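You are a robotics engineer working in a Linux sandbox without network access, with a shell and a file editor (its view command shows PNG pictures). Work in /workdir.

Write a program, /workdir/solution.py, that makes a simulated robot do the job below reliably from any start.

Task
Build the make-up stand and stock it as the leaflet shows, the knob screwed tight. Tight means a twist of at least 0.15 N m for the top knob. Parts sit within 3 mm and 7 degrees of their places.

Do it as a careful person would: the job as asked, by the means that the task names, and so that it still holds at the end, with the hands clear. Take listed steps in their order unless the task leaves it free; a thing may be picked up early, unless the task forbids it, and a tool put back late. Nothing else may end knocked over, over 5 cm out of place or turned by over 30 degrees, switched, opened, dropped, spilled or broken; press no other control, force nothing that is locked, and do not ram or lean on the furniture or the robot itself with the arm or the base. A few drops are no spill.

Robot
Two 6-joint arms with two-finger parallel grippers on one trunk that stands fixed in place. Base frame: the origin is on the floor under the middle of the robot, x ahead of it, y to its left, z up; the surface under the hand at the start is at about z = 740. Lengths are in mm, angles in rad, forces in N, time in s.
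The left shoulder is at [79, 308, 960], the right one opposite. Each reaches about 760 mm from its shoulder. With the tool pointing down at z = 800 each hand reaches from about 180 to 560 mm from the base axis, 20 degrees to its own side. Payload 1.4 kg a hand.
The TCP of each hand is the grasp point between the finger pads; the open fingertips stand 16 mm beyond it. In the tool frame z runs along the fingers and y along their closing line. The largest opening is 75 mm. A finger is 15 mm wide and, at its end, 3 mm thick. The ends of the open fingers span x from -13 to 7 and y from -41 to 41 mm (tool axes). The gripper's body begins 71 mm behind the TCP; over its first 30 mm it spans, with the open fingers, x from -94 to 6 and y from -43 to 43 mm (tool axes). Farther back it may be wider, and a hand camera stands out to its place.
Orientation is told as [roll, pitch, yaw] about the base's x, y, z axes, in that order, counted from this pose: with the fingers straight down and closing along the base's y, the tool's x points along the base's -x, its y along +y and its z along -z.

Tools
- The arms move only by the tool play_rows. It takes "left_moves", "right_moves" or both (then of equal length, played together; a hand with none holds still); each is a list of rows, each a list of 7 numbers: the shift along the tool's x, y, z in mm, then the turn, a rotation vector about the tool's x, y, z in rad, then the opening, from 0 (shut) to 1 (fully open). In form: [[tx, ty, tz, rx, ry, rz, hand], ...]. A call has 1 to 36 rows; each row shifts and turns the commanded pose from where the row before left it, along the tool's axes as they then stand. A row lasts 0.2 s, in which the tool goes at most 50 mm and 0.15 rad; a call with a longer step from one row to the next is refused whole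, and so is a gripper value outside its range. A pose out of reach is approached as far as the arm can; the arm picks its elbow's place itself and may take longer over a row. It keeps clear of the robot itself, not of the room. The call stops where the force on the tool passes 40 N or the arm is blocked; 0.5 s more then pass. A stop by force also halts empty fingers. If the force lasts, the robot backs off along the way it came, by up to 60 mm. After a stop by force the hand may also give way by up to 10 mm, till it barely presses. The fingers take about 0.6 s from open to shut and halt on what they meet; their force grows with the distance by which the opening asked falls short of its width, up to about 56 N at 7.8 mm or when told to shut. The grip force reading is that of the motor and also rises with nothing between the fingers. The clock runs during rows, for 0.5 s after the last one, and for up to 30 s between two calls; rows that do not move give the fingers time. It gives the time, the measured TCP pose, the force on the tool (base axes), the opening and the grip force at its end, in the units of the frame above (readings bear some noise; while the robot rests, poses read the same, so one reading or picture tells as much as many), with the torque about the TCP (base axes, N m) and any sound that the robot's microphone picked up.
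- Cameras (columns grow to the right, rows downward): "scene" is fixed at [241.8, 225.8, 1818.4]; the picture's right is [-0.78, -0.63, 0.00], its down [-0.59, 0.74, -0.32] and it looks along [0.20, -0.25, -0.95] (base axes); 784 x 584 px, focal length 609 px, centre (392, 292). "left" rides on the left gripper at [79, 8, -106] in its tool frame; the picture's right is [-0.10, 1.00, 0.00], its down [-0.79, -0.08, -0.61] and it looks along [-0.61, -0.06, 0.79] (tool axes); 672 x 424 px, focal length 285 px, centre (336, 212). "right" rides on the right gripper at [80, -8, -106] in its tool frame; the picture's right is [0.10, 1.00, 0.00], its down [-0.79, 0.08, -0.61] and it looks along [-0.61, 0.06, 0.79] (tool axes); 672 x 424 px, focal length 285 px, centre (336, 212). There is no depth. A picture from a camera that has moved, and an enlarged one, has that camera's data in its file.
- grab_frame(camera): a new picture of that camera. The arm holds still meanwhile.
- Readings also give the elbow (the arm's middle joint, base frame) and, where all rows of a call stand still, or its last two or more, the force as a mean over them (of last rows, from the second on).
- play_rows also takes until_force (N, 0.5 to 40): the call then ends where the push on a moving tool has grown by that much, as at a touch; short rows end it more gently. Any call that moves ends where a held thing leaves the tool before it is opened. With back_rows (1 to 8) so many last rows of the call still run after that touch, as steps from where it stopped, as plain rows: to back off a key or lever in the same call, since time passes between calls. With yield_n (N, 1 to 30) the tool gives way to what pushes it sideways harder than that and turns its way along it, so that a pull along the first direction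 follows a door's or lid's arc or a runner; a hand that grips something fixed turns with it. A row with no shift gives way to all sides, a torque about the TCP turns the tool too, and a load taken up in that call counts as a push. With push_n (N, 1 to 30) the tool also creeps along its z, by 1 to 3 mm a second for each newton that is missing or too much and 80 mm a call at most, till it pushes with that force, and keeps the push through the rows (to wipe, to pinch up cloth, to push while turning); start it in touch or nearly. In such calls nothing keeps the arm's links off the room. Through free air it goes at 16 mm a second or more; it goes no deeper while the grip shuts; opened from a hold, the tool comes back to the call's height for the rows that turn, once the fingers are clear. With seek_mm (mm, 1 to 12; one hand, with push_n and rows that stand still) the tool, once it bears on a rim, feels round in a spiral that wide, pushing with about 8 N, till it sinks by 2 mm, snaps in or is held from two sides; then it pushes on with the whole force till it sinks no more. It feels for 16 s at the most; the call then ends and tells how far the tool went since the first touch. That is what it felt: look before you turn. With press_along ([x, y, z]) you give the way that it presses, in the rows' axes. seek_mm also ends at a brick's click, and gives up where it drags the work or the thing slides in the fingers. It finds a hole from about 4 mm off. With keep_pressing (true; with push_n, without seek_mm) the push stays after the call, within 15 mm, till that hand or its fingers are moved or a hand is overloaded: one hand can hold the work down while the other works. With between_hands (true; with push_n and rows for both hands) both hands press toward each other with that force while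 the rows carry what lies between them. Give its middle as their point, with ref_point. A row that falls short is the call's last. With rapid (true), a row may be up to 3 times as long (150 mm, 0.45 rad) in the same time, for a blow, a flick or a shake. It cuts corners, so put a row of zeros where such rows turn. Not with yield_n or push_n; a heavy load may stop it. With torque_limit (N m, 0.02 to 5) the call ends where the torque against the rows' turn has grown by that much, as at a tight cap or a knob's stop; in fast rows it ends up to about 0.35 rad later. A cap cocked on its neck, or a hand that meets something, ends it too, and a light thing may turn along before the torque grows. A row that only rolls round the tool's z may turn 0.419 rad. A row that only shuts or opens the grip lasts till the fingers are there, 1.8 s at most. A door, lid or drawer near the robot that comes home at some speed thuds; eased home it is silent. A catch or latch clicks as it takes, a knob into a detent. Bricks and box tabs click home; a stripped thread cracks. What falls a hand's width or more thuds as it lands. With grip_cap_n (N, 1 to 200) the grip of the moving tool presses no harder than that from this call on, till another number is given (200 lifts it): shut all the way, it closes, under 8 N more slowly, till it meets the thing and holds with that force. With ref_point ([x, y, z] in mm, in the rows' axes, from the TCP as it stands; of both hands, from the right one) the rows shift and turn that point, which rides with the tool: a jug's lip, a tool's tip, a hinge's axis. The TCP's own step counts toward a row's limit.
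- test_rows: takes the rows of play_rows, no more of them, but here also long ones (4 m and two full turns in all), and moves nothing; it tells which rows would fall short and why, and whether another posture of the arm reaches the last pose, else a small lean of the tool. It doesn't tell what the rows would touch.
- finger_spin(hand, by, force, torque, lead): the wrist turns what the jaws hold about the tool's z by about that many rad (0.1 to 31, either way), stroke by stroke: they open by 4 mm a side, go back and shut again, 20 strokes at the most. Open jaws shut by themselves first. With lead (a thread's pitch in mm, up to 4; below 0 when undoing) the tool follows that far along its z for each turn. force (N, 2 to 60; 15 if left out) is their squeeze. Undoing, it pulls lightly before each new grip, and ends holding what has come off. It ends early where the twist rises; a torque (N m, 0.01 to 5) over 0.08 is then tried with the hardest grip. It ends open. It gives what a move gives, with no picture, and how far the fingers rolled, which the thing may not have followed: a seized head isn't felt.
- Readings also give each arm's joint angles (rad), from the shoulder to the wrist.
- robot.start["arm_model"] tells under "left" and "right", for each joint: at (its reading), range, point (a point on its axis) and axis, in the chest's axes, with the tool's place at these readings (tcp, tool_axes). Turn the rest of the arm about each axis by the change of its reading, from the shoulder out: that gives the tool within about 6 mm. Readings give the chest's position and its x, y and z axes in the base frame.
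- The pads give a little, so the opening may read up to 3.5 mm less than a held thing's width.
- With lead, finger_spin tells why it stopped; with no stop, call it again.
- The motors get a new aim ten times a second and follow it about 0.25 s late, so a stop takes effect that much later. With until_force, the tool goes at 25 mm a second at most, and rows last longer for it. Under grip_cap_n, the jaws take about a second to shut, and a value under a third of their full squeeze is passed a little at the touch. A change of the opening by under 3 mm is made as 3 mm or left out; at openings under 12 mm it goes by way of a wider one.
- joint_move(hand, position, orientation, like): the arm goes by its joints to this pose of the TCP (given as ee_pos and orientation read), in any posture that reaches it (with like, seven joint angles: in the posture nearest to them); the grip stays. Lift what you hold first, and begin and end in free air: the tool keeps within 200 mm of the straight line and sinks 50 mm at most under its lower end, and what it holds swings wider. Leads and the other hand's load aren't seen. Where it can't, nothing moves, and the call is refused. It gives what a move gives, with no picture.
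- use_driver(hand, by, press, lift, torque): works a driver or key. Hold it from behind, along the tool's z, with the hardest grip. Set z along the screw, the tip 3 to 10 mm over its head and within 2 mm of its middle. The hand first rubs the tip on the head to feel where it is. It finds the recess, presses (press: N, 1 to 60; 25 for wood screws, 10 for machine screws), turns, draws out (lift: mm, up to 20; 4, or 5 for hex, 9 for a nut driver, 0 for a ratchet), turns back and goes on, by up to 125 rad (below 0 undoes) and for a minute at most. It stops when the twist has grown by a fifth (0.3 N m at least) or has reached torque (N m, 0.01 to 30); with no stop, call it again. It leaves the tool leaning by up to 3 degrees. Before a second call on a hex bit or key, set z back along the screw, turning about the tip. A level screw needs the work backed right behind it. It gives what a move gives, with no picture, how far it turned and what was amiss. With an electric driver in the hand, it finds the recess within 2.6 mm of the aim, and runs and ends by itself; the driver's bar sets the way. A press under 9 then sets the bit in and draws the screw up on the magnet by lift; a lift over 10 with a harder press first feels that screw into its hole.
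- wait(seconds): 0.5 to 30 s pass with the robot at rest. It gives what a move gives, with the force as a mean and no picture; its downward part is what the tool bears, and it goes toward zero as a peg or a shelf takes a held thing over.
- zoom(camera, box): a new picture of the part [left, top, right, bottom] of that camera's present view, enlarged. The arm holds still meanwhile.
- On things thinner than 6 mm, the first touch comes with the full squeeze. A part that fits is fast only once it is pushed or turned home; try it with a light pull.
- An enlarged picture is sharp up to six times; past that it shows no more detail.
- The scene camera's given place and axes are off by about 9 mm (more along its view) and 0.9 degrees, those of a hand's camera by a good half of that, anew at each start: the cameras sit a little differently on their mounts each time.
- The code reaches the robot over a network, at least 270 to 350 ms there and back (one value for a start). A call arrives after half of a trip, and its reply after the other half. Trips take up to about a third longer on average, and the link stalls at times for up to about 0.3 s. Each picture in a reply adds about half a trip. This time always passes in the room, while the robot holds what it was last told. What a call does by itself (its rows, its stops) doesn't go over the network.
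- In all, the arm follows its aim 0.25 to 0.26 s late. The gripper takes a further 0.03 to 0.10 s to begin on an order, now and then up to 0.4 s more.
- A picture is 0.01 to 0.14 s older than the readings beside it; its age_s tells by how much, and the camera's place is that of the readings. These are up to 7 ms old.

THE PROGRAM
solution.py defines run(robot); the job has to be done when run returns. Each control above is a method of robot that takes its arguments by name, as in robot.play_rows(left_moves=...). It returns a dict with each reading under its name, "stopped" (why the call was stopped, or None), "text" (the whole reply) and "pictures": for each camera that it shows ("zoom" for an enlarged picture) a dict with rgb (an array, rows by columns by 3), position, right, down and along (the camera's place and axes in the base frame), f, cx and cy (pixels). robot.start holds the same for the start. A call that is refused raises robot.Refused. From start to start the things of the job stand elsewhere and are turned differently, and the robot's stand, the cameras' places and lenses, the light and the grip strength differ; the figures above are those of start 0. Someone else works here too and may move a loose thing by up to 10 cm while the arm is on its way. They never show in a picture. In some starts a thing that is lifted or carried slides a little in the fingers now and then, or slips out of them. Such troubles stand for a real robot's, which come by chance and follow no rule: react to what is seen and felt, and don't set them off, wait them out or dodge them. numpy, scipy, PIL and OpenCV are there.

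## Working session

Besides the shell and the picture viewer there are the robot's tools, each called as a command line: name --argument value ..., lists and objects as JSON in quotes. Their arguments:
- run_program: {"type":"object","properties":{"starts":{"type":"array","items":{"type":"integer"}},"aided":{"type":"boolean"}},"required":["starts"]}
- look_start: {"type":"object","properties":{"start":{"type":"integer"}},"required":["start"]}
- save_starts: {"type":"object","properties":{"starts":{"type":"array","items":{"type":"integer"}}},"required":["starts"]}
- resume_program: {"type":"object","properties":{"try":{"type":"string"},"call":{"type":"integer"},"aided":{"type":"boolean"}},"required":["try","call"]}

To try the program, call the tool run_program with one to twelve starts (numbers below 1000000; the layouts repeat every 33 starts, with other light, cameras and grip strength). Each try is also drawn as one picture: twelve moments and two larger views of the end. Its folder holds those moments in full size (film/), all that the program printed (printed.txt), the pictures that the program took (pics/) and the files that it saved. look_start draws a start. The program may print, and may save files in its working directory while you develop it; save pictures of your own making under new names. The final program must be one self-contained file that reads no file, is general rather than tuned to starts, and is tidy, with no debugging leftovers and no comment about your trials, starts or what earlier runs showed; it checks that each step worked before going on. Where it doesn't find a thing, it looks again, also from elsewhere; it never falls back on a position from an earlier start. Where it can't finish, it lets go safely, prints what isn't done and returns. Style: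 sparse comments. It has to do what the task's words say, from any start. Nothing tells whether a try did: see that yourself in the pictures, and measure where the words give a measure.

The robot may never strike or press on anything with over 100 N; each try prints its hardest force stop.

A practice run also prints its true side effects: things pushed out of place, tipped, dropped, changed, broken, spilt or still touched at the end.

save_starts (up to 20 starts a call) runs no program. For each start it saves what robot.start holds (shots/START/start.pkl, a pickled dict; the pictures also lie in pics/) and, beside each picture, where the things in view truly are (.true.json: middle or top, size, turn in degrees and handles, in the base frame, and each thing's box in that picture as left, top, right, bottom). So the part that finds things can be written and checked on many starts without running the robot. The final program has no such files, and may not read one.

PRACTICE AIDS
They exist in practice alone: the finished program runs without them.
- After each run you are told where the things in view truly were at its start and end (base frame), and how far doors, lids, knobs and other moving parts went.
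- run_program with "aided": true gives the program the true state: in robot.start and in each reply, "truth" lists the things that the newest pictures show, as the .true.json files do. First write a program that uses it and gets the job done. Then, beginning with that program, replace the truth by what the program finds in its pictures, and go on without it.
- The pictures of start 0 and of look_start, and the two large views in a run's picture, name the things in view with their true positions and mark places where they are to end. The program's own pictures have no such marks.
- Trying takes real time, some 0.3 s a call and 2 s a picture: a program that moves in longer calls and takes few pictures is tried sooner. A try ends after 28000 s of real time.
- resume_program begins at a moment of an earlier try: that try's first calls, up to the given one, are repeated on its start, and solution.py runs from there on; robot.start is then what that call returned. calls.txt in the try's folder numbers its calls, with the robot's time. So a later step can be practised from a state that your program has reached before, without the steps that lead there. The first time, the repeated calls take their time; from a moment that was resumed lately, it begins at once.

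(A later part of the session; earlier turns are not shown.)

```bash
cd /workdir; cat src/world.py
```

```text
from shapes import *

STATES = 240
RACKED = np.array([2, 0.4, 0.2, 0.02, 0.002, 0.01])
PLAY = np.array([0.12, 0.035, 0.035, 0.035, 0.035, 0.035]) * DEG
WOBBLE = np.array([0.7, 0.7, 0.7, 0.003, 0.003, 0.003])


class Filter:
    """A Kalman filter over the errors of the arms, the cameras and the things."""

    def __init__(self):
        self.P = np.zeros((STATES, STATES))
        self.members, self.used = [], 0

    def claim(self, member, sigma):
        member.filter, member.at = self, slice(self.used, self.used + len(sigma))
        self.members.append(member)
        self.used += len(sigma)
        self.fade(member.at, 0, sigma)

    def fade(self, at, keep, sigma):
        self.P[at] *= keep
        self.P[:, at] *= keep
        self.P[at, at] += np.diag((1 - keep ** 2) * np.square(sigma))

    def spread(self, J):
        return J @ self.P @ J.T

    def learn(self, J, pull, shrink):
        K = self.P @ J.T
        self.P -= K @ shrink @ K.T
        self.P = (self.P + self.P.T) / 2
        for member in self.members:
            member.correct((K @ pull)[member.at])


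class Frame:
    """An uncertain pose in a parent frame, or in the room."""

    def __init__(self, kalman, parent, T, sigma):
        self.parent, self.T = parent, T
        kalman.claim(self, sigma)

    def pose(self):
        return self.parent.pose() @ self.T if self.parent else self.T

    def rates(self):
        J = adjoint(inv(self.T)) @ self.parent.rates() if self.parent else np.zeros((6, STATES))
        J[:, self.at] += np.eye(6)
        return J

    def correct(self, x):
        self.T = nudge(self.T, x)

    def within(self, other):
        """The pose in another frame, and how it depends on the filter's state."""
        if other is None:
            return self.pose(), self.rates()
        T = inv(other.pose()) @ self.pose()
        return T, self.rates() - adjoint(inv(T)) @ other.rates()

    def attach(self, parent):
        F = np.eye(STATES)
        self.T, F[self.at] = self.within(parent)
        self.parent, self.filter.P = parent, self.filter.spread(F)

    def reset(self, parent, T, sigma):
        self.parent, self.T = parent, T
        self.filter.fade(self.at, 0, sigma)

    def loosen(self, sigma, axes=np.eye(4)):
        A = adjoint(axes)
        self.filter.P[self.at, self.at] += A * np.square(sigma) @ A.T

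    def constrain(self, other, T, sigma):
        """Takes it as known that this frame lies at T in the other."""
        now, J = self.within(other)
        W = np.linalg.inv(self.filter.spread(J) + np.diag(np.square(sigma)))
        self.filter.learn(J, W @ offset(now, T), W)

    def root(self):
        return self.parent.root() if isinstance(self.parent, Thing) else self

    def rides(self, other):
        return self is other or isinstance(self.parent, Frame) and self.parent.rides(other)


class Joints:
    """The end of an arm as it truly stands: the joint readings with their offsets, sag and play."""

    def __init__(self, kalman, hand, q):
        self.hand, self.q, self.x = hand, q, np.zeros(15)
        kalman.claim(self, np.r_[np.array([1.5, 2, 2, 2, 2, 2, 0.6, 0.6, 0.6]) * DEG, PLAY])

    def basis(self, q):
        frames = forward(self.hand, q)
        weight = (frames[4][:3, 3] + frames[6][:3, 3]) / 2
        levers = [(weight - T[:3, 3]) @ frames[0][:3, 0] / 400 for T in frames[1:4]]
        return np.hstack([np.eye(6), np.eye(6)[:, 1:4] * levers, np.eye(6)])

    def true(self, q=None):
        q = self.q if q is None else q
        return q + self.basis(q) @ self.x

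    def pose(self):
        return forward(self.hand, self.true())[-1]

    def rates(self):
        J = np.zeros((6, STATES))
        J[:, self.at] = offset(self.pose(), forward(self.hand, self.true() + 1e-5 * np.eye(6))[-1]).T / 1e-5 @ self.basis(self.q)
        return J

    def correct(self, x):
        self.x = self.x + x


class Hand:
    """What is known of one arm, its fingers and its camera."""

    def __init__(self, kalman, name, start):
        self.name, self.filter, self.read = name, kalman, read_pose(start, name)
        self.gap = start[name + "_finger_gap"]
        self.joints = Joints(kalman, name, solve(name, self.read)[0])
        flange = Frame(kalman, self.joints, pose(), [1.5] * 3 + [0.005] * 3)
        self.tool = Frame(kalman, flange, pose(), WOBBLE)
        view = View(start["pictures"][name])
        self.mount = inv(self.read) @ view.T
        self.eye = Frame(kalman, self.tool, inv(self.find_fingers(view)), [0.3] * 3 + [0.002] * 3)

    def find_fingers(self, view):
        shape, given = finger_outline(self.gap), inv(self.mount)
        shifts = np.mgrid[-12:13:4, -12:13:4, -18:19:3].reshape(3, -1).T
        start = search(view, shape, given @ pose(None, shifts), 4)[0][1]
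        found = fit(view, shape, start, given, np.diag([36, 36, 36, 6e-5, 6e-5, 6e-5]), reaches=(6, 5, 4, 3, 2, 2))
        return found.T if found.quality > 0.6 else given

    def moved_to(self, read):
        way = norm(offset(self.read, read) * (1, 1, 1, 150, 150, 150))
        if way > 0.25:
            self.read, self.joints.q = read, solve(self.name, read)[0]
            keep = np.exp(-way / 2)
            self.joints.x[9:] *= keep
            self.filter.fade(slice(self.joints.at.stop - 6, self.joints.at.stop), keep, PLAY)
            keep = np.exp(-way / 200)
            self.tool.T = nudge(pose(), keep * offset(pose(), self.tool.T))
            self.filter.fade(self.tool.at, keep, WOBBLE)

    def balls(self):
        pts, radii = link_balls(forward(self.name, self.joints.true()))
        grip = gripper_balls(self.gap)
        return np.vstack([pts, apply(self.tool.pose(), grip[:, :3])]), np.r_[radii, grip[:, 3]]


class Thing(Frame):
    def __init__(self, kalman, kind, parent, T, sigma):
        super().__init__(kalman, parent, T, sigma)
        self.kind, self.shape = kind, SHAPES[kind]
        self.seat, self.lost, self.missed = None, False, 0

    def middle(self):
        return apply(self.pose(), UP * self.shape.bounds[1] / 2)

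    def size(self):
        return np.hypot(self.shape.bounds[0], self.shape.bounds[1] / 2)


COUNTS = {"leaflet": 1, "large tier": 1, "rack": 1, "small tier": 1, "base": 1, "lipstick": 4, "varnish": 4, "jar": 4, "knob": 1}
TURNS = {"leaflet": np.arange(-24, 25, 4) * DEG, "rack": np.arange(0, 180, 9) * DEG}


class World:
    """Finds the things in pictures and keeps track of them."""

    def __init__(self, robot):
        self.robot, self.filter, self.things = robot, Filter(), []
        self.hands = {name: Hand(self.filter, name, robot.start) for name in SIDE}
        self.eyes = {name: hand.eye for name, hand in self.hands.items()}
        self.eyes["scene"] = Frame(self.filter, None, View(robot.start["pictures"]["scene"]).T, [6, 6, 10] + [0.012] * 3)
        self.lenses = {name: View(robot.start["pictures"][name]) for name in self.eyes}

    def all(self, kind):
        return [t for t in self.things if t.kind == kind]

    def one(self, kind):
        return self.all(kind)[0]

    def note(self, reply):
        for name, hand in self.hands.items():
            hand.moved_to(read_pose(reply, name))
            hand.gap = reply[name + "_finger_gap"]

    def picture(self, camera, around=None):
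        """Takes a picture; around gives points that an enlarged one has to hold."""
        lens = self.lenses[camera]
        if around is None:
            return self.view(camera, self.robot.grab_frame(camera=camera)["pictures"][camera])
        uv = np.clip(lens.project(apply(inv(self.eyes[camera].pose()), around)), 0, (lens.w, lens.h))
        full = np.array([lens.w, lens.h]) / 2
        half = full * np.clip((np.ptp(uv, axis=0) / 2 / full).max(), 0.17, 1)
        if half[0] > 0.9 * full[0]:
            return self.picture(camera)
        centre = np.clip((uv.min(0) + uv.max(0)) / 2, half, 2 * full - half)
        box = [int(v) for v in (*(centre - half), *(centre + half))]
        return self.view(camera, self.robot.zoom(camera=camera, box=box)["pictures"]["zoom"])

    def view(self, camera, pic):
        view = View(pic, self.lenses[camera].white)
        view.eye = self.eyes[camera]
        if view.f > 1.2 * self.lenses[camera].f:
            view.grey = self.lenses[camera].grey
        if camera in self.hands:
            hand = self.hands[camera]
            hand.moved_to(view.T @ inv(hand.mount))
            for hull in finger_hulls(hand.gap):
                view.cover(apply(inv(hand.eye.T), hull), 0.8)
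        for name, hand in self.hands.items():
            if name != camera:
                pts, radii = hand.balls()
                view.blot(apply(inv(view.eye.pose()), pts), radii + 8)
        return view

    def figure(self, thing):
        """The shape by which a thing is known, and the things that make it up."""
        if thing.kind != "rack":
            return thing.shape, [thing]
        return rack(self.racked()), [t for t in self.things if t.rides(thing)]

    def racked(self):
        """The slots of the rack that hold a panel."""
        return tuple(sorted(round(t.T[1, 3] / 38 + 1.5) for t in self.all("panel") if t.parent in self.all("rack")))

    def screens(self, view, T, size, skip):
        """What may hide a thing at T (camera axes)."""
        V, found = inv(view.eye.pose()), []
        for t in self.things:
            p, q = apply(V, t.middle()), T[:3, 3]
            along = np.clip(p @ q / (q @ q), 0, 1)
            if t not in skip and not t.lost and norm(p - along * q) < t.size() + 2 * size * along:
                found.append((t.shape, V @ t.pose(), 0.0 if t.shape.bounds[0] > 50 else 1.0))
        return found

    def measure(self, view, thing):
        """Refines a thing's pose from a picture: True if it is there, False if not, None if the picture can't tell."""
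        (shape, parts), (T, J) = self.figure(thing), thing.within(view.eye)
        middle = apply(T, UP * shape.bounds[1] / 2)
        if middle[2] < 30:
            return None
        screens = self.screens(view, T, thing.size(), parts)
        way, dot = middle @ T[:3, :3] / norm(middle), middle[2] / view.f
        floor = np.zeros((6, 6))
        floor[:3, :3] = np.eye(3) * (0.15 + 0.3 * dot) ** 2 + np.outer(way, way) * (0.003 * norm(middle)) ** 2
        floor[3:, 3:] = np.eye(3) * ((0.15 + 0.2 * dot) / thing.size()) ** 2
        A = adjoint(pose(None, UP * shape.bounds[1] / 2))
        S = self.filter.spread(J) + A @ floor @ A.T
        if not shape.rough and np.trace(S[:3, :3]) - way @ S[:3, :3] @ way > 250:
            return None
        found = register(view, shape, T, S, screens)
        self.trace(view, thing, shape, T, S, found, screens)
        E, real = shape.outline(inv(T)[:3, 3])
        share = found.count / max((~shape.hides(E[real, :3], inv(T)[:3, 3], -shape.soft)).sum(), 1)
        x = offset(T, found.T)
        if found.count < 15 or share < 0.25 and found.count < 60 and (found.count < 25 or found.quality < 0.8 or norm(x[:3]) > 2):
            return None
        if found.quality < 0.5 or surprise(x, S) > 30 or colour(view, shape, found.T, screens) < 0.3:
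            return False if share > 0.6 else None
        self.filter.learn(J, np.linalg.solve(S, x), np.linalg.solve(np.eye(6) + found.info @ S, found.info))
        return True

    def trace(self, *args):
        pass

    def look(self, view, things=None):
        """Measures things in a picture, the large ones first; gives those that were seen."""
        results = {}
        for t in sorted(things or self.things, key=lambda t: (COUNTS.get(t.kind) != 1, -t.shape.bounds[0])):
            if not t.lost and t.kind != "leaflet":
                results[t] = self.measure(view, t)
        for t in [t for t, there in results.items() if there is False]:
            if t.parent:
                results[t] = self.refind(view, t)
            elif any(results.values()):
                results[t] = self.relocate(view, t)
        for t, there in results.items():
            t.missed = 0 if there else t.missed + (there is False)
        return [t for t, there in results.items() if there]

    def refind(self, view, thing):
        """Looks more widely for a thing that is held or belongs to another."""
        there, known = self.measure(view, thing), self.filter.P
        for scale in (1, 3):
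            if there is False:
                self.filter.P = known.copy()
                if not isinstance(thing.parent, Thing):
                    thing.loosen(scale * np.array([3, 1, 3, 0.03, 0.12, 0.03]), inv(thing.T))
                elif thing.shape.rough and thing.seat:
                    thing.root().loosen((12 * scale, 12 * scale, 0, 0, 0, 0.3))
                elif thing.seat is None:
                    thing.loosen(scale * np.array([2, 2, 3, 0.07, 0.07, 0.03]))
                else:
                    break
                there = self.measure(view, thing)
                if not there:
                    self.filter.P, there = known, False
        return there

    def relocate(self, view, thing):
        here = thing.pose()[:2, 3]
        for _, _, T in self.candidates([(view, here - 130, here + 130)], thing.kind, thing):
            return self.settle(view, thing, T)
        return False

    def settle(self, view, thing, T):
        """Starts afresh with a thing that stands on the table and is seen at T (camera axes)."""
        thing.reset(view.eye, T, (4, 4, 4, 0.1, 0.1, 0.1))
        way = T[:3, 3] @ T[:3, :3] * 0.1
        self.filter.P[thing.at, thing.at][:3, :3] += np.outer(way, way)
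        thing.attach(None)
        self.ground(thing)
        thing.lost = False
        return self.measure(view, thing)

    def ground(self, thing):
        for _ in range(3):
            thing.constrain(None, pose(rz(heading(thing.T)), (*thing.T[:2, 3], TABLE)), (1e4, 1e4, 0.2, 0.002, 0.002, 1e2))

    def candidates(self, patches, kind, skip=None):
        """Where pictures, each of a rectangle of the table, show a thing of this kind that is not yet known; best first."""
        shape, parts = self.figure(skip) if skip else (rack((0, 1, 2, 3)) if kind == "rack" else SHAPES[kind], [])
        found = []
        taken = [(t.pose()[:2, 3], t.shape.bounds[0]) for t in self.things
                 if t is not skip and not t.lost and t.parent is None and t.kind not in ("leaflet", "rack")]
        for view, low, high in patches:
            camera, tried = view.eye.pose(), []
            for score, T in scan(view, shape.rough or shape, camera, low, high, TABLE, TURNS.get(kind, (0.0,))):
                if score < 0.2 or len(tried) > 3 + 2 * COUNTS[kind]:
                    break
                if all(norm(T[:2, 3] - p) > r for p, r in tried + taken):
                    tried.append((T[:2, 3], 14))
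                    T = inv(camera) @ T
                    screens = self.screens(view, T, shape.bounds[0], parts)
                    sigma = np.array([3, 3, 3, 0.015, 0.015, 0.33 if shape.period == QUARTER else 0.06])
                    f = register(view, shape, T, np.diag(sigma ** 2), screens)
                    quality, tint = f.quality * f.count / (f.count + 12), colour(view, shape, f.T, screens)
                    self.trace(view, kind, quality, tint, score, f.T)
                    if (quality > 0.44 and tint > 0.55) if COUNTS[kind] > 1 else (quality > 0.6 and tint > 0.45):
                        found.append((quality + score, view, f.T))
        best = []
        for score, view, T in sorted(found, key=lambda f: -f[0]):
            eye, place = view.eye.pose()[:3, 3], apply(view.eye.pose(), T[:3, 3])
            place = (eye + (place - eye) * (TABLE - eye[2]) / (place[2] - eye[2]))[:2]
            if all(norm(place - p) > r + 0.6 * min(shape.bounds[0], 40) for p, r in taken):
                best.append((score, view, T))
                taken.append((place, shape.bounds[0]))
        return best

    def lose(self, thing):
        thing.attach(None)
        thing.seat, thing.lost, thing.missed = None, True, 0

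    def missing(self):
        return [kind for kind, count in COUNTS.items() if sum(not t.lost for t in self.all(kind)) < count]

    def discover(self, patches, kinds=COUNTS):
        """Searches pictures for whatever is missing."""
        for kind in (k for k in self.missing() if k in kinds):
            for _, view, T in self.candidates(patches, kind):
                if kind not in self.missing():
                    break
                lost = [t for t in self.all(kind) if t.lost]
                thing = lost[0] if lost else Thing(self.filter, kind, None, T, np.zeros(6))
                if not lost:
                    self.things.append(thing)
                    if kind == "rack":
                        self.things += [Thing(self.filter, "panel", thing, slot, RACKED) for slot in RACK_SLOTS]
                self.settle(view, thing, T)

    def watch_table(self):
        """Checks with the fixed camera that the loose things are still where they were."""
        loose = [t for t in self.things if t.parent is None and not t.lost and t.kind != "leaflet"]
        self.look(self.picture("scene", np.vstack([t.middle() + CUBE * (t.size() + 30) for t in loose])), loose)

    def scan_table(self):
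        """Goes over the table with the fixed camera, strip by strip."""
        if "leaflet" in self.missing():
            self.discover([(self.picture("scene"), (540, -350), (850, 350))], ["leaflet"])
        patches = []
        for y in (-450, -150, 150, 450):
            view = self.picture("scene", (530, y, TABLE + 40) + CUBE * (290, 200, 40))
            self.look(view)
            patches.append((view, (230, y - 170), (830, y + 170)))
        for thing in self.things:
            if thing.missed > 1 and thing.parent is None:
                self.lose(thing)
        self.discover(patches)
```

```bash
cd /workdir; cat src/plan.py
```

```text
from world import *

# T is the tool's pose in the thing's frame; the fingers open by spare on each side, and by half of it to let go.
Grasp = namedtuple("Grasp", "T width spare merit")
Move = namedtuple("Move", "score thing seat hand grasp pick")

ROOMY = 40.0
BACK = 50.0
SHORT_BACK = 36.0
LIFT = 28.0
HOVER = 15.0
EASY = 24.0
FIRST_TURN = np.array([-12, -24, -36, -48]) * DEG


class Seat:
    """T is a thing's final pose in the parent, or on the table; it enters from mouth above that."""

    def __init__(self, parent, T, mouth):
        self.parent, self.T, self.mouth = parent, T, mouth


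def leaning(at, width, spare, leans, yaw=0.0, merit=0.0, short=0.0):
    return [Grasp(backed(pose(tool_axes(yaw, lean * DEG), at), short), width, spare, merit - (lean / 25) ** 2) for lean in leans]


def round_grasps(z, width, spare, tip):
    """The last ones hold with the fingertips alone, to reach farthest."""
    return leaning(z * UP, width, spare, (0, 15, 25, 34, 42, 49)) + leaning(tip * UP, width, spare, (50, 54, 57), merit=-5, short=9)


def backed(T, way):
    return T @ pose(None, np.multiply.outer(way, -UP))


GRASPS = {
    "jar": round_grasps(33, 39, 7, 31),
    "varnish": round_grasps(57, 16.4, 8, 55),
    "lipstick": round_grasps(60, 20, 8, 56),
    "knob": round_grasps(28, 28, 7, 25),
    "small tier": leaning(23.5 * UP, 28, 6, (0, 15, 25, 35, 42, 48))
    + [g for a in (-30, 30) for g in leaning(23.5 * UP, 38, 5, (40, 48), a * DEG, -12)],
    "large tier": [g for a in (-21 * DEG, 21 * DEG) for side in (-1, 1)
                   for g in leaning(rz(a) @ (86, 0, 23), 4, 6, (0, 15, 25, 33, 40), a + side * QUARTER)],
    "panel": [g for x in (-14, 0, 14) for g in leaning((x, 0, 63), 5, 7, (0, 15, 28, 40, 50), merit=-abs(x) / 20)]
    + leaning(66 * UP, 69, 3, (15, 25, 33, 40, 47), QUARTER),
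    "base": leaning(111 * UP, 12, 6, (10, 22, 32, 42)),
}


def seats(world, kind):
    def four(parent, radius, first, mouth):
        return [Seat(world.one(parent), pose(rz(first + k * QUARTER)) @ pose(None, (radius, 0, 4)), mouth) for k in range(4)]

    if kind in ("large tier", "small tier", "knob"):
        z = {"large tier": 14, "small tier": 94, "knob": 120}[kind]
        return [Seat(world.one("base"), pose(None, z * UP), 132 - z)]
    return four(*{"panel": ("large tier", 48.5, 0, 16.5), "jar": ("large tier", 56, QUARTER / 2, 5),
                  "varnish": ("small tier", 53, 0, 13.5), "lipstick": ("small tier", 53, QUARTER / 2, 13.5)}[kind])


def seat_pose(seat):
    return seat.parent.pose() @ seat.T if seat.parent else seat.T


def turns(shape):
    """The turns after which a shape is the same."""
    return pose(rz(np.arange(0, 2 * np.pi - 0.01, shape.period or 12 * DEG)))


def between(q0, q1, step=0.03):
    return np.linspace(q0, q1, int(np.abs(q1 - q0).max() / step) + 2)


def glide(A, B, count):
    """Poses on the level from A to B."""
    t = np.linspace(0, 1, count)
    return pose(rz(t * wrap(heading(B) - heading(A))) @ A[:3, :3], A[:3, 3] + np.outer(t, B[:3, 3] - A[:3, 3]))


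def travel(T):
    """The way between successive poses, with a turn counted by the sweep of the hand."""
    x = offset(T[:-1], T[1:])
    return np.maximum(norm(x[:, :3]), 320 * norm(x[:, 3:]))


HAND_BALLS = np.array([(0, 0, -10, 35), (-25, 0, -80, 62), (-70, 0, -82, 48), (10, 0, -135, 52), (87, 0, -115, 27)], float)
# Ways out of a place: straight up by so much, then to a point (outward, sideways, up).
DETOURS = [[(0, (-pull, 0, h)) for h in (20, 50, 100, 150, 200) for pull in (0, 0.35 * h + 10, h + 50)] + [(100, (-70, 0, 130))],
           [(rise, (out, side, rise + h)) for rise in (0, 30, 60, 90, 110) for out in (20, -40, -120) for side in (-80, 0, 80)
            for h in (10, 70)]]
TRUNK = Shape()
TRUNK.box((20, 0, 838), (145, 425, 52))
TRUNK.tube(60, 800, 1900, at=(-40, 0))
for side in SIDE:
    TRUNK.tube(72, 880, 1000, at=shoulder(side)[:2])


def trunk_room(pts, radii):
    return (np.minimum(TRUNK.distance(pts.reshape(-1, 3)).reshape(pts.shape[:-1]), 700 - np.abs(pts[..., 1])) - radii).min(-1)


def reach(name, stations):
    """Scores rows of poses by how easily the arm takes all of them."""
    q, margin = solve(name, stations)
    margin, twist = margin.min(0), (q[0, ..., 4] - QUARTER) ** 2 + 0.6 * q[0, ..., 5] ** 2
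    free = trunk_room(apply(stations[[0, -2]], HAND_BALLS[:, :3]), HAND_BALLS[:, 3]).min(0) > 4
    return q, np.where(free & (margin > 0.025), 20 - 0.3 / np.maximum(margin, 0.025) - twist, -np.inf)


def worth_of(score):
    return score + np.where(score > EASY, 100, 50)


def pairings(worth, seat_count):
    """Each way to give the things seats, as keys of worth."""
    things = list({thing: 0 for thing, _ in worth})
    return [[pair for pair in zip(things, order) if pair in worth]
            for order in permutations(range(max(seat_count, len(things))), len(things))]


class Planner:
    """Chooses grasps and ways that are in reach and touch nothing."""

    def __init__(self, world):
        self.world, self.ground, self.failed = world, None, []

    def gaps(self, pts, radii, skip):
        """Clearance of balls, given for several postures, from the table and the things."""
        gaps = pts[..., 2] - TABLE - radii
        centres = pts.mean(1)
        span = norm(pts - centres[:, None]).max() + radii.max() + ROOMY
        for t in self.world.things:
            if t not in skip and not t.lost:
                rows = np.flatnonzero(norm(centres - t.middle()) < t.size() + span)
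                i, k = np.nonzero(((pts[rows] - t.middle()) ** 2).sum(-1) < (t.size() + radii + ROOMY) ** 2)
                if len(i):
                    i = rows[i]
                    gaps[i, k] = np.minimum(gaps[i, k], t.shape.distance(apply(inv(t.pose()), pts[i, k])) - radii[k])
        return np.minimum(gaps.min(1), ROOMY)

    def hand_room(self, T, gap, skip, load=None):
        grip = gripper_balls(gap) if load is None else np.vstack([gripper_balls(gap), np.c_[load, np.zeros(len(load))]])
        return self.gaps(apply(T, grip[:, :3]), grip[:, 3] + np.clip(-grip[:, 2] / 25 - 0.6, 0, 2), skip)

    def room(self, name, q, gap, skip=(), load=None):
        """Clearance of the arm, and of the points that it carries, at each posture."""
        frames = forward(name, q)
        pts, radii = link_balls(frames)
        return np.min([self.hand_room(frames[-1], gap, skip, load), self.gaps(pts[:, 9:], radii[9:] + 4, skip),
                       trunk_room(pts[:, 9:], radii[9:]), trunk_room(apply(frames[-1], HAND_BALLS[:, :3]), HAND_BALLS[:, 3])], 0)

    def rate(self, name, T, lifts, gap, width, skip):
        """Scores grasp poses by the reach and the clearance on the way back along the fingers and straight up.

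        Without a hand's name only the gripper's clearance counts."""
        stations = np.array([backed(T, b) for b in (0, 14, 30, BACK)] + [raised(T, h) for h in lifts])
        q, score = reach(name, stations) if name else (None, np.zeros(len(T)))
        clear = np.where(score > -np.inf, ROOMY, 0.0)
        for k, S in enumerate(stations):
            ok, opening = clear > 1.5, gap if k < 4 else width
            if ok.any():
                room = self.room(name, q[k, ok], opening, skip) if name and k == 0 else self.hand_room(S[ok], opening, skip)
                clear[ok] = np.minimum(clear[ok], room)
        return np.where(clear > 1.5, score - 14 / np.maximum(clear, 1.5), -np.inf)

    def picks(self, thing, name, grasp):
        T = thing.pose() @ turns(thing.shape) @ grasp.T
        return T, self.rate(name, T, (LIFT,), grasp.width + 2 * grasp.spare, grasp.width, [thing])

    def places(self, thing, name, grasp, seat, skip=()):
        T = seat_pose(seat) @ turns(thing.shape) @ grasp.T
        lifts = np.r_[np.arange(12, seat.mouth + 6, 25), seat.mouth + HOVER]
        score = self.rate(name, T, lifts, grasp.width + grasp.spare, grasp.width, [thing, *skip])
        if thing.kind == "knob" and seat.parent:
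            score = np.min([np.roll(score, k) for k in range(len(FIRST_TURN) + 1)], 0)
        return T, score

    def opening(self, T, thing, grasp):
        """How far the fingers can open to let go at T."""
        stations = backed(T, np.array([0, 14, 30.0]))
        gaps = [min(round(grasp.width + k * grasp.spare), 75) for k in (1, 1.5, 2, 3)]
        return max(gaps, key=lambda gap: min((gap - grasp.width) / 2, self.hand_room(stations, gap, [thing]).min() + 1.5))

    def sweep(self, knob, name, grasp):
        """The headings, in clockwise order, through which a hand can turn the knob on its stud."""
        place = knob.pose()[:3, 3]
        out = place - shoulder(name)
        angles = np.arctan2(out[1], out[0]) + np.arange(100, -101, -5) * DEG
        T = pose(rz(angles), place) @ grasp.T
        q, margin = solve(name, np.array([T, backed(T, SHORT_BACK)]))
        ok = np.r_[False, (margin.min(0) > 0.1) & (self.room(name, q[0], grasp.width + 24, [knob]) > 7), False]
        return max((angles[a:b] for a, b in np.flatnonzero(np.diff(ok)).reshape(-1, 2)), key=len, default=angles[:0])

    def options(self, things):
        """For each hand and grasp, the things that it can take, with the best score and pose."""
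        found = {}
        for thing in things:
            for name in SIDE:
                for k, grasp in enumerate(GRASPS[thing.kind]):
                    T, score = self.picks(thing, name, grasp)
                    merit = grasp.merit - 5 * sum(m.thing is thing and m.hand == name and m.grasp is grasp for m in self.failed)
                    if score.max() > -np.inf:
                        found.setdefault((name, k), []).append((thing, score.max() + merit, T[score.argmax()]))
        return found

    def moves(self, options, free):
        """The best pairing of things with seats, as far as it can be done now."""
        best = {}
        for (name, k), takes in options.items():
            grasp = GRASPS[takes[0][0].kind][k]
            for n, seat in enumerate(free):
                ease = self.places(takes[0][0], name, grasp, seat)[1].max()
                for thing, score, T in takes:
                    if score + ease > best.get((thing, n), (-np.inf,))[0]:
                        best[thing, n] = Move(score + ease, thing, seat, name, grasp, T)
        return max(([best[pair] for pair in way] for way in pairings(best, len(free))),
                   key=lambda moves: sum(worth_of(m.score) for m in moves))

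    def mark_ground(self):
        """The table is known to reach at least as far as things stand on it."""
        feet = [apply(t.pose(), t.shape.skin)[:, :2] for t in self.world.things if t.kind != "leaflet"]
        self.ground = cv2.convexHull(np.float32(np.vstack(feet)))

    def spots(self, inset, step):
        grid = np.mgrid[260:700:step, -520:521:step, TABLE:TABLE + 1].reshape(3, -1).T
        return grid[[cv2.pointPolygonTest(self.ground, (x, y), True) > inset for x, y, _ in grid]]

    def openness(self, pts, skip):
        """How far points on the table are from the things, on the level."""
        room = [t.shape.distance(apply(inv(t.pose()), pts + 9 * UP)) if t.kind in ("leaflet", "rack", "panel")
                else norm((pts - t.middle())[:, :2]) - t.shape.bounds[0] for t in self.world.things if t not in skip and not t.lost]
        return np.min(room, 0)

    def stand_move(self, options, free, least):
        """A shift and turn of the stand after which most of the things can be put in."""
        base = self.world.one("base")
        W, parts = base.pose(), [t for t in self.world.things if t.rides(base)]
        loose, radius = [t for t in self.world.things if t not in parts], max(t.shape.bounds[0] for t in parts)
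        here = W[:3, 3]
        need = min(self.openness(here[None], parts)[0] - 1, radius + 14)
        spots = [here] + [p for p in self.spots(45, 25) if 20 < norm(p - here) < 190 and abs(p[1]) < 130
                          and self.openness(np.linspace(here, p, 8), parts).min() > need
                          and self.openness(p[None], parts)[0] > 100]
        goals = np.array([pose(rz(heading(W) + a * DEG), p) for p in spots for a in range(-90, 91, 15)])
        worth = {}
        for (name, k), takes in options.items():
            for n, seat in enumerate(free):
                T, score = self.places(takes[0][0], None, GRASPS[takes[0][0].kind][k], seat, loose)
                ok = score > -np.inf
                if ok.any():
                    T = (goals @ inv(W))[:, None] @ T[ok][::1 + ok.sum() // 8]
                    ease = reach(name, np.array([T, raised(T, seat.mouth + HOVER + 12)]))[1].max(1) + score.max()
                    for thing, take, _ in takes:
                        worth[thing, n] = np.maximum(worth.get((thing, n), 0), worth_of(ease + take))
        value = np.max([sum((worth[pair] for pair in way), np.zeros(len(goals))) for way in pairings(worth, len(free))], 0)
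        shift, turn = norm(goals[:, :3, 3] - here), np.abs(wrap(heading(goals) - heading(W)))
        value -= shift / 80 + turn + norm(goals[:, :2, 3] - (400, 0)) / 25
        handles = [(name, grasp, T, score + grasp.merit) for name in SIDE for grasp in GRASPS["base"]
                   for T, score in zip(*self.picks(base, name, grasp)) if score > -np.inf]
        tries = 0
        for g in np.argsort(-value):
            if value[g] < 30 or tries > 8:
                return None
            steps = glide(W, goals[g], 6) @ inv(W)
            rated = [(score + reach(name, raised(steps @ T, 15)[::-1, None])[1][0], name, grasp, T) for name, grasp, T, score in handles]
            score, name, grasp, T = max(rated, key=lambda r: r[0], default=(-np.inf,) * 4)
            if score > 20 and self.room(name, solve(name, steps @ T)[0], 24, parts).min() > 10:
                tries += 1
                base.T = goals[g]
                helps = self.moves(options, free)
                base.T = W
                if any(m.score > least for m in helps):
                    return Move(score, base, Seat(None, goals[g], 0), name, grasp, T)

    def stops(self, thing):
        """Free places where a thing can stand for a while."""
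        if thing.kind == "panel":
            rack = self.world.one("rack")
            return [Seat(rack, slot, 14) for k, slot in enumerate(RACK_SLOTS) if k not in self.world.racked()]
        spots = self.spots(thing.shape.bounds[0], 30)
        clear = self.openness(spots, [thing]) - thing.shape.bounds[0]
        found = []
        for name in SIDE:
            far = norm((spots - shoulder(name))[:, :2])
            ranks = np.argsort(np.abs(far - 440) + np.abs(spots[:, 1]) / 2 - 2 * np.minimum(clear, 60))
            found += [Seat(None, pose(rz(heading(thing.pose())), spots[k]), 0) for k in ranks[clear[ranks] > 18][:8]]
        return found

    def relay(self, options, rating, least):
        """Puts a thing down where the rating of its options is higher than least."""
        best = None
        for thing in {t: 0 for takes in options.values() for t, _, _ in takes}:
            mine = {key: [take for take in takes if take[0] is thing] for key, takes in options.items()}
            home = thing.parent, thing.T
            for stop in self.stops(thing):
                for there in self.moves({key: takes for key, takes in mine.items() if takes}, [stop]):
                    thing.parent, thing.T = stop.parent, stop.T
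                    onward = rating(self.options([thing]))
                    thing.parent, thing.T = home
                    if onward > least:
                        best, least = there, onward + 1
            if best:
                return best

    def next_move(self, things, free):
        """The move to make next: into a seat if that is easy, else one that makes it so."""
        def seating(options):
            return max((m.score for m in self.moves(options, free)), default=-np.inf)

        def by_faces(options):
            return max((takes[0][1] for (_, k), takes in options.items() if GRASPS["panel"][k].width < 60), default=-np.inf)

        options = self.options(things)
        moves = self.moves(options, free)
        easy = [m for m in moves if m.score > EASY]
        if easy:
            return min(easy, key=lambda m: m.score)
        best = max(moves, key=lambda m: m.score, default=None)
        least = best.score + 4 if best else -np.inf
        move = self.world.one("small tier").seat is None and self.stand_move(options, free, least)
        if things[0].kind == "panel":
            return move or best or self.relay(options, by_faces, by_faces(options) + 1)
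        return move or self.relay(options, seating, least) or best

    def cost(self, name, q, gap, skip, load, floor):
        clear = self.room(name, q, gap, skip, load)
        if clear.min() < floor:
            return np.inf
        T = forward(name, q)[-1]
        lowest = apply(T, np.vstack([16 * UP, load]))[..., 2].min(1)
        risk = (np.maximum(ROOMY - clear, 0) / (np.maximum(clear, 0) + 4)) ** 2 + np.clip((TABLE + 90 - lowest) / 20, 0, 1.5)
        return travel(T) @ (1 + risk[1:])

    def route(self, name, q0, q1, gap, skip, load):
        """Postures from q0 to q1: straight to a high point, by the joints to another, and straight down; or None."""
        for corners in DETOURS:
            way = self.route_over(name, q0, q1, gap, skip, load, corners)
            if way is not None:
                return way

    def route_over(self, name, q0, q1, gap, skip, load, corners):
        ends = self.room(name, np.array([q0, q1]), gap, skip, load)
        legs = []
        for q, room in zip((q0, q1), ends):
            T = forward(name, q)[-1]
            legs.append([(0.0, q[None])])
            for rise, shift in corners:
                bends = [np.zeros(3), rise * UP, rz(-SIDE[name] * q[0]) @ shift]
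                line = np.vstack([bends[0]] + [np.linspace(a, b, int(np.ceil(norm(b - a) / 12)) + 1)[1:] for a, b in zip(bends, bends[1:])])
                leg, margin = solve(name, pose(None, line) @ T)
                if margin[1:].min() > min(0.02, margin[0]):
                    legs[-1].append((self.cost(name, leg, gap, skip, load, min(4.0, room - 1)), leg))
        pairs = [(c0 + c1, travel(forward(name, between(a[-1], b[-1], 0.2))[-1]).sum(), a, b)
                 for c0, a in legs[0] for c1, b in legs[1] if c0 + c1 < np.inf]
        best, way = np.inf, None
        for both, length, a, b in sorted(pairs, key=lambda p: p[0] + p[1]):
            if both + length >= best:
                break
            total = both + self.cost(name, between(a[-1], b[-1], 0.04), gap, skip, load, min(6.0, ends.min() - 1))
            if total < best:
                best, way = total, np.vstack([a[:-1], between(a[-1], b[-1]), b[-2::-1][:len(b) - 1]])
        return way
```

```bash
cd /workdir; sed -n 1,280p src/job.py
```

```text
from arm import *

ORDER = ["large tier", "panel", "jar", "small tier", "knob", "varnish", "lipstick"]
TOLERANCE = {"jar": 1.5, "varnish": 1.4, "lipstick": 1.0, "knob": 1.1}
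NUDGED = np.array([0.6, 0.6, 0, 0, 0, 0.006])
SLIP = np.array([0.8, 0.2, 0.8, 0.008, 0.03, 0.008])
KNOB_GAP = 52


class Fitting:
    """Brings a held thing down into a seat, and watches both with the hand's camera."""

    def __init__(self, job, arm, thing, seat, goal):
        self.job, self.world, self.arm, self.thing, self.seat, self.goal = job, job.world, arm, thing, seat, goal
        self.tip = np.eye(3)

    def target(self):
        return self.seat.parent.pose() @ self.goal if self.seat.parent else self.goal

    def aim(self, height, x=0.0, y=0.0, turn=0.0):
        return self.target() @ pose(rz(turn) @ self.tip, (x, y, height)) @ inv(self.thing.T)

    def miss(self):
        return offset(self.target(), self.thing.pose())

    def height(self):
        return self.miss()[2]

    def off_line(self):
        """Sideways miss, tilt and, where it matters, the turn, in mm."""
        x, shape = self.miss(), self.thing.shape
        return max(norm(x[:2]), abs(x[5]) * 35 if shape.period else 0, norm(x[3:5]) * 25)

    def look(self, whole=False):
        thing, parent = self.thing, self.seat.parent
        if not self.job.holds(self.arm):
            raise Trouble("it slipped out")
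        around = np.vstack([apply(thing.pose(), thing.shape.skin * 1.15), apply(self.target(), CUBE * (40, 40, 12))])
        view = self.world.picture(self.arm.name, None if whole else around)
        near = [t for t in self.world.things if parent and t.rides(parent.root()) and t.shape.rough]
        seen = self.world.look(view, None if whole else [thing] + near)
        self.job.say("look", thing in seen, any(t in seen for t in near), self.miss()[:3], np.degrees(self.miss()[3:]))
        return any(t in seen for t in near)

    def look_again(self):
        """After a touch both may have moved a little."""
        self.thing.loosen(SLIP, inv(self.thing.T))
        if self.seat.parent:
            self.seat.parent.root().loosen(NUDGED)
        self.look()

    def line_up(self, top):
        """The joints stick, so each correction is made by coming down anew."""
        for k, more in enumerate((0, 0, 0, 0.1, 0.2, 0.4, 0.7, 1.2)):
            tolerance = more + (TOLERANCE.get(self.thing.kind, 0.8) if self.seat.parent else 4)
            self.arm.trim(1.0 if k < 2 else 0.55)
            self.arm.slide(self.aim(top + 14), self.aim(top + 5), pace=5, still=2)
            if self.off_line() < tolerance + 0.7 or k == 1:
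                self.look()
                if self.off_line() < tolerance and self.height() > top + 1:
                    return

    def sink(self, height, lag, free):
        """Goes down till the thing is below a height; False if it is held up."""
        for extra in (3, 6.5):
            self.arm.slide(self.aim(height - lag - extra), pace=3, still=1)
            self.look_again()
            if self.height() < height:
                return True
            if self.arm.push > free + 4:
                break
        return False

    def stir(self, height):
        """Feels about for the opening in widening circles."""
        a = np.linspace(0, 5 * np.pi, 26)
        turn = 3 * DEG * np.sin(1.7 * a) * bool(self.thing.shape.period)
        self.arm.slide(*(self.aim(height, r * np.cos(b), r * np.sin(b), t) for r, b, t in zip(1.5 + a / 5, a, turn)),
                       self.aim(height), pace=14)

    def enter(self, top):
        for attempt in range(4):
            self.line_up(top)
            lag, free, past = np.clip(self.height() - top - 5, -3, 3), self.arm.push, max(top - 5, 2)
            if self.sink(past, lag, free):
                return
            self.job.say("blocked")
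            if attempt:
                self.stir(top - 4 - lag)
                self.look_again()
                if self.height() < top - 3 and self.sink(past, lag, free):
                    return
            self.arm.slide(self.aim(top + 14), self.aim(top + 7), pace=5, still=1)
        raise Trouble("it does not go in")

    def thread(self):
        """Sets the knob on its stud and turns it till the thread has it."""
        for attempt in range(4):
            self.line_up(self.seat.mouth)
            low = 6 - np.clip(self.height() - self.seat.mouth - 5, -3, 3)
            self.arm.slide(self.aim(low + 1), pace=3, still=1)
            if attempt:
                self.stir(low + 1)
            self.arm.slide(*(self.aim(low, turn=a) for a in FIRST_TURN), pace=14, still=1)
            self.look_again()
            if self.height() < 9.7:
                return
            self.job.say("blocked")
            self.arm.slide(*(self.aim(low + 3, turn=a) for a in FIRST_TURN[::-1]), self.aim(low + 3), pace=14)
            self.arm.slide(self.aim(self.seat.mouth + 14), self.aim(self.seat.mouth + 7), pace=5, still=1)
        raise Trouble("it does not go on")

    def lower(self):
        """A tier held by its rim jams when it tips toward the hand, so it is tipped slightly away."""
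        free, step, jams = self.arm.push, 10, 0
        reach = inv(self.thing.T)[:3, 3] * (1, 1, 0)
        self.tip = expm(np.cross(reach, UP) / 86 * 0.8 * DEG) if norm(reach) > 60 else np.eye(3)
        while self.height() > 13:
            height = max(self.height() - step, 7)
            self.arm.slide(self.aim(height), pace=3)
            step = 16
            if self.height() > 50 or self.arm.push > free + 3:
                self.look_again()
            if self.height() > min(height + 6, height + step - 2) or self.arm.push > free + 6:
                step, jams = 8, jams + 1
                self.job.say("jam")
                if jams > 5:
                    raise Trouble("it sticks")
                for _ in range(2):
                    self.arm.slide(self.aim(self.height() + 3), pace=3, still=1)
                    self.look_again()
        self.tip = np.eye(3)
        for height in (-1.5, -4):
            if self.height() > 1 and self.arm.push < free + 5:
                self.arm.slide(self.aim(height), pace=3, still=1)
        if self.height() > 3:
            self.look_again()
        if self.height() > 6:
            raise Trouble("it does not go down")


class Screwing:
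    """Turns the knob in strokes. It is tight when it drags the whole stand round, which takes about 0.3 N m."""

    def __init__(self, job):
        self.job, self.world = job, job.world
        self.knob, self.tier, self.base = (job.world.one(kind) for kind in ("knob", "small tier", "base"))
        choices = [(job.plan.sweep(self.knob, name, grasp), name, grasp) for name in SIDE for grasp in GRASPS["knob"]]
        self.angles, name, self.grasp = max(choices, key=lambda c: min(len(c[0]), 37) + 4 * c[2].merit - 99 * (len(c[0]) < 8))
        if len(self.angles) < 8:
            raise Trouble("no hand can turn the knob")
        self.arm, self.pace = job.arms[name], 42 + 6 * max(self.grasp.merit, -3)

    def height(self):
        return self.knob.within(self.base)[0][2, 3] - 120

    def aim(self, angle, down=0.0):
        return pose(rz(angle), apply(self.base.pose(), (120 + self.height() - down) * UP)) @ self.grasp.T

    def look(self, turn):
        """Gives the angle by which the stand has gone round clockwise."""
        before = heading(self.base.pose())
        self.base.loosen((1.5, 1.5, 0, 0, 0, turn))
        self.knob.loosen((0.1, 0.1, 0.6, 0, 0, 0))
        self.world.look(self.world.picture(self.arm.name, apply(self.tier.pose(), CUBE * (70, 70, 30) + 30 * UP)), [self.tier, self.knob])
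        self.job.say("knob h %.2f" % self.height(), self.base.pose()[:2, 3], "%.1f" % np.degrees(heading(self.base.pose())), "twist", self.arm.twist)
        return wrap(before - heading(self.base.pose()), QUARTER)

    def stroke(self):
        """Near the end it goes in short parts. True if the stand came along."""
        arm, angles, dragged = self.arm, self.angles, 0.0
        arm.trim(0.4)
        arm.slide(self.aim(angles[0]), still=1)
        arm.grip(0)
        if not 24 < arm.hand.gap < 32:
            raise Trouble("the grip on the knob is amiss")
        if self.height() > 2.6:
            arm.slide(*(self.aim(a, 1) for a in angles[::2]), pace=self.pace)
            return False
        for part in np.array_split(angles, len(angles) // 6):
            arm.slide(*(self.aim(a, 1.5) for a in part), pace=self.pace)
            if arm.twist > 0.17 or dragged > 4 * DEG:
                dragged += self.look(0.2)
            if dragged > 14 * DEG:
                return True
        return False

    def run(self):
        arm, job, heights = self.arm, self.job, []
        job.go(arm, backed(self.aim(self.angles[0]), SHORT_BACK), KNOB_GAP)
        self.world.look(self.world.picture(arm.name))
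        arm.trim()
        arm.slide(self.aim(self.angles[0]), pace=8, still=2)
        self.look(0.01)
        while len(heights) < 16 or self.height() < heights[-16] - 0.8:
            job.mark()
            heights.append(self.height())
            if self.knob.missed > 1:
                self.world.lose(self.knob)
                raise Trouble("the knob is gone")
            tight = self.stroke()
            arm.grip(KNOB_GAP)
            if not tight:
                arm.slide(*(self.aim(a) for a in self.angles[::-2]), pace=self.pace + 5, still=2)
                tight = abs(self.look(0.25)) > 20 * DEG
            if tight:
                arm.withdraw(backed(arm.pose(), SHORT_BACK), 9)
                self.look(0.05)
                if self.height() < 3:
                    return
                break
        raise Trouble("the knob does not go down")


class Job:
    def __init__(self, robot):
        self.world = World(robot)
        self.plan = Planner(self.world)
        self.arms = {name: Arm(self.world, name) for name in SIDE}
        self.rests = {name: self.resting_places(name) for name in SIDE}
        self.busy, self.seats, self.tight = set(SIDE), {}, False

    def say(self, *words):
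        pass

    def mark(self):
        pass

    def resting_places(self, name):
        """Poses beside the table, first those that hide least of it from the fixed camera."""
        eye, s = self.world.eyes["scene"].pose()[:3, 3], SIDE[name]
        rays = np.mgrid[300:760:50, -500:501:50, 770:771].reshape(3, -1).T - eye
        rays /= norm(rays)[:, None]

        def hidden(T):
            pts, radii = link_balls(forward(name, solve(name, T)[0]))
            along = rays @ (pts - eye).T
            return (((pts - eye) ** 2).sum(1) - along ** 2 < (radii + 10) ** 2).any(1).sum()

        return sorted((pose(tool_axes(s * a, 0), shoulder(name) + rz(s * a) @ (r, 0, 30))
                       for r in (230, 280) for a in np.array([45, 65, 85, 105]) * DEG if r * np.sin(a) < 265), key=hidden)

    def held(self, arm):
        return [t for t in self.world.things if t.rides(arm.hand.tool)]

    def holds(self, arm):
        return bool(self.held(arm)) and arm.hand.gap > max(arm.grasp.width - 12, 1.5)

    def load(self, arm):
        return np.vstack([np.zeros((0, 3))] + [apply(t.within(arm.hand.tool)[0], t.shape.skin) for t in self.held(arm)])

    def go(self, arm, T, gap=None, short=False):
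        """Takes the hand through free air to T, with the other one out of the way."""
        for name in self.busy - {arm.name}:
            self.park(self.arms[name])
        self.busy.add(arm.name)
        self.fly(arm, T, gap, short)

    def fly(self, arm, T, gap=None, short=False):
        """With short, it stops before the way gets narrow."""
        arm.sync()
        held, load = self.held(arm), self.load(arm)
        widest = round(max(arm.hand.gap, gap or 0))
        goal, margin = solve(arm.name, T)
        way = self.plan.route(arm.name, solve(arm.name, arm.pose())[0], goal, widest, held, load) if margin > 0 else None
        if way is None:
            raise Trouble("no free way")
        clear = self.plan.room(arm.name, way, widest, held, load)
        end = max(np.flatnonzero(clear > 14), default=0) + 1 if short else len(way)
        arm.lead = np.zeros(6)
        arm.gap = arm.gap if gap is None else float(np.clip(gap, 0, 75))
        if end > 1:
            arm.follow(way[:end], clear[:end])

    def park(self, arm):
        if arm.name in self.busy:
            self.fly(arm, self.rests[arm.name][0])
            self.busy.discard(arm.name)

    def overlook(self, name, point, height):
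```

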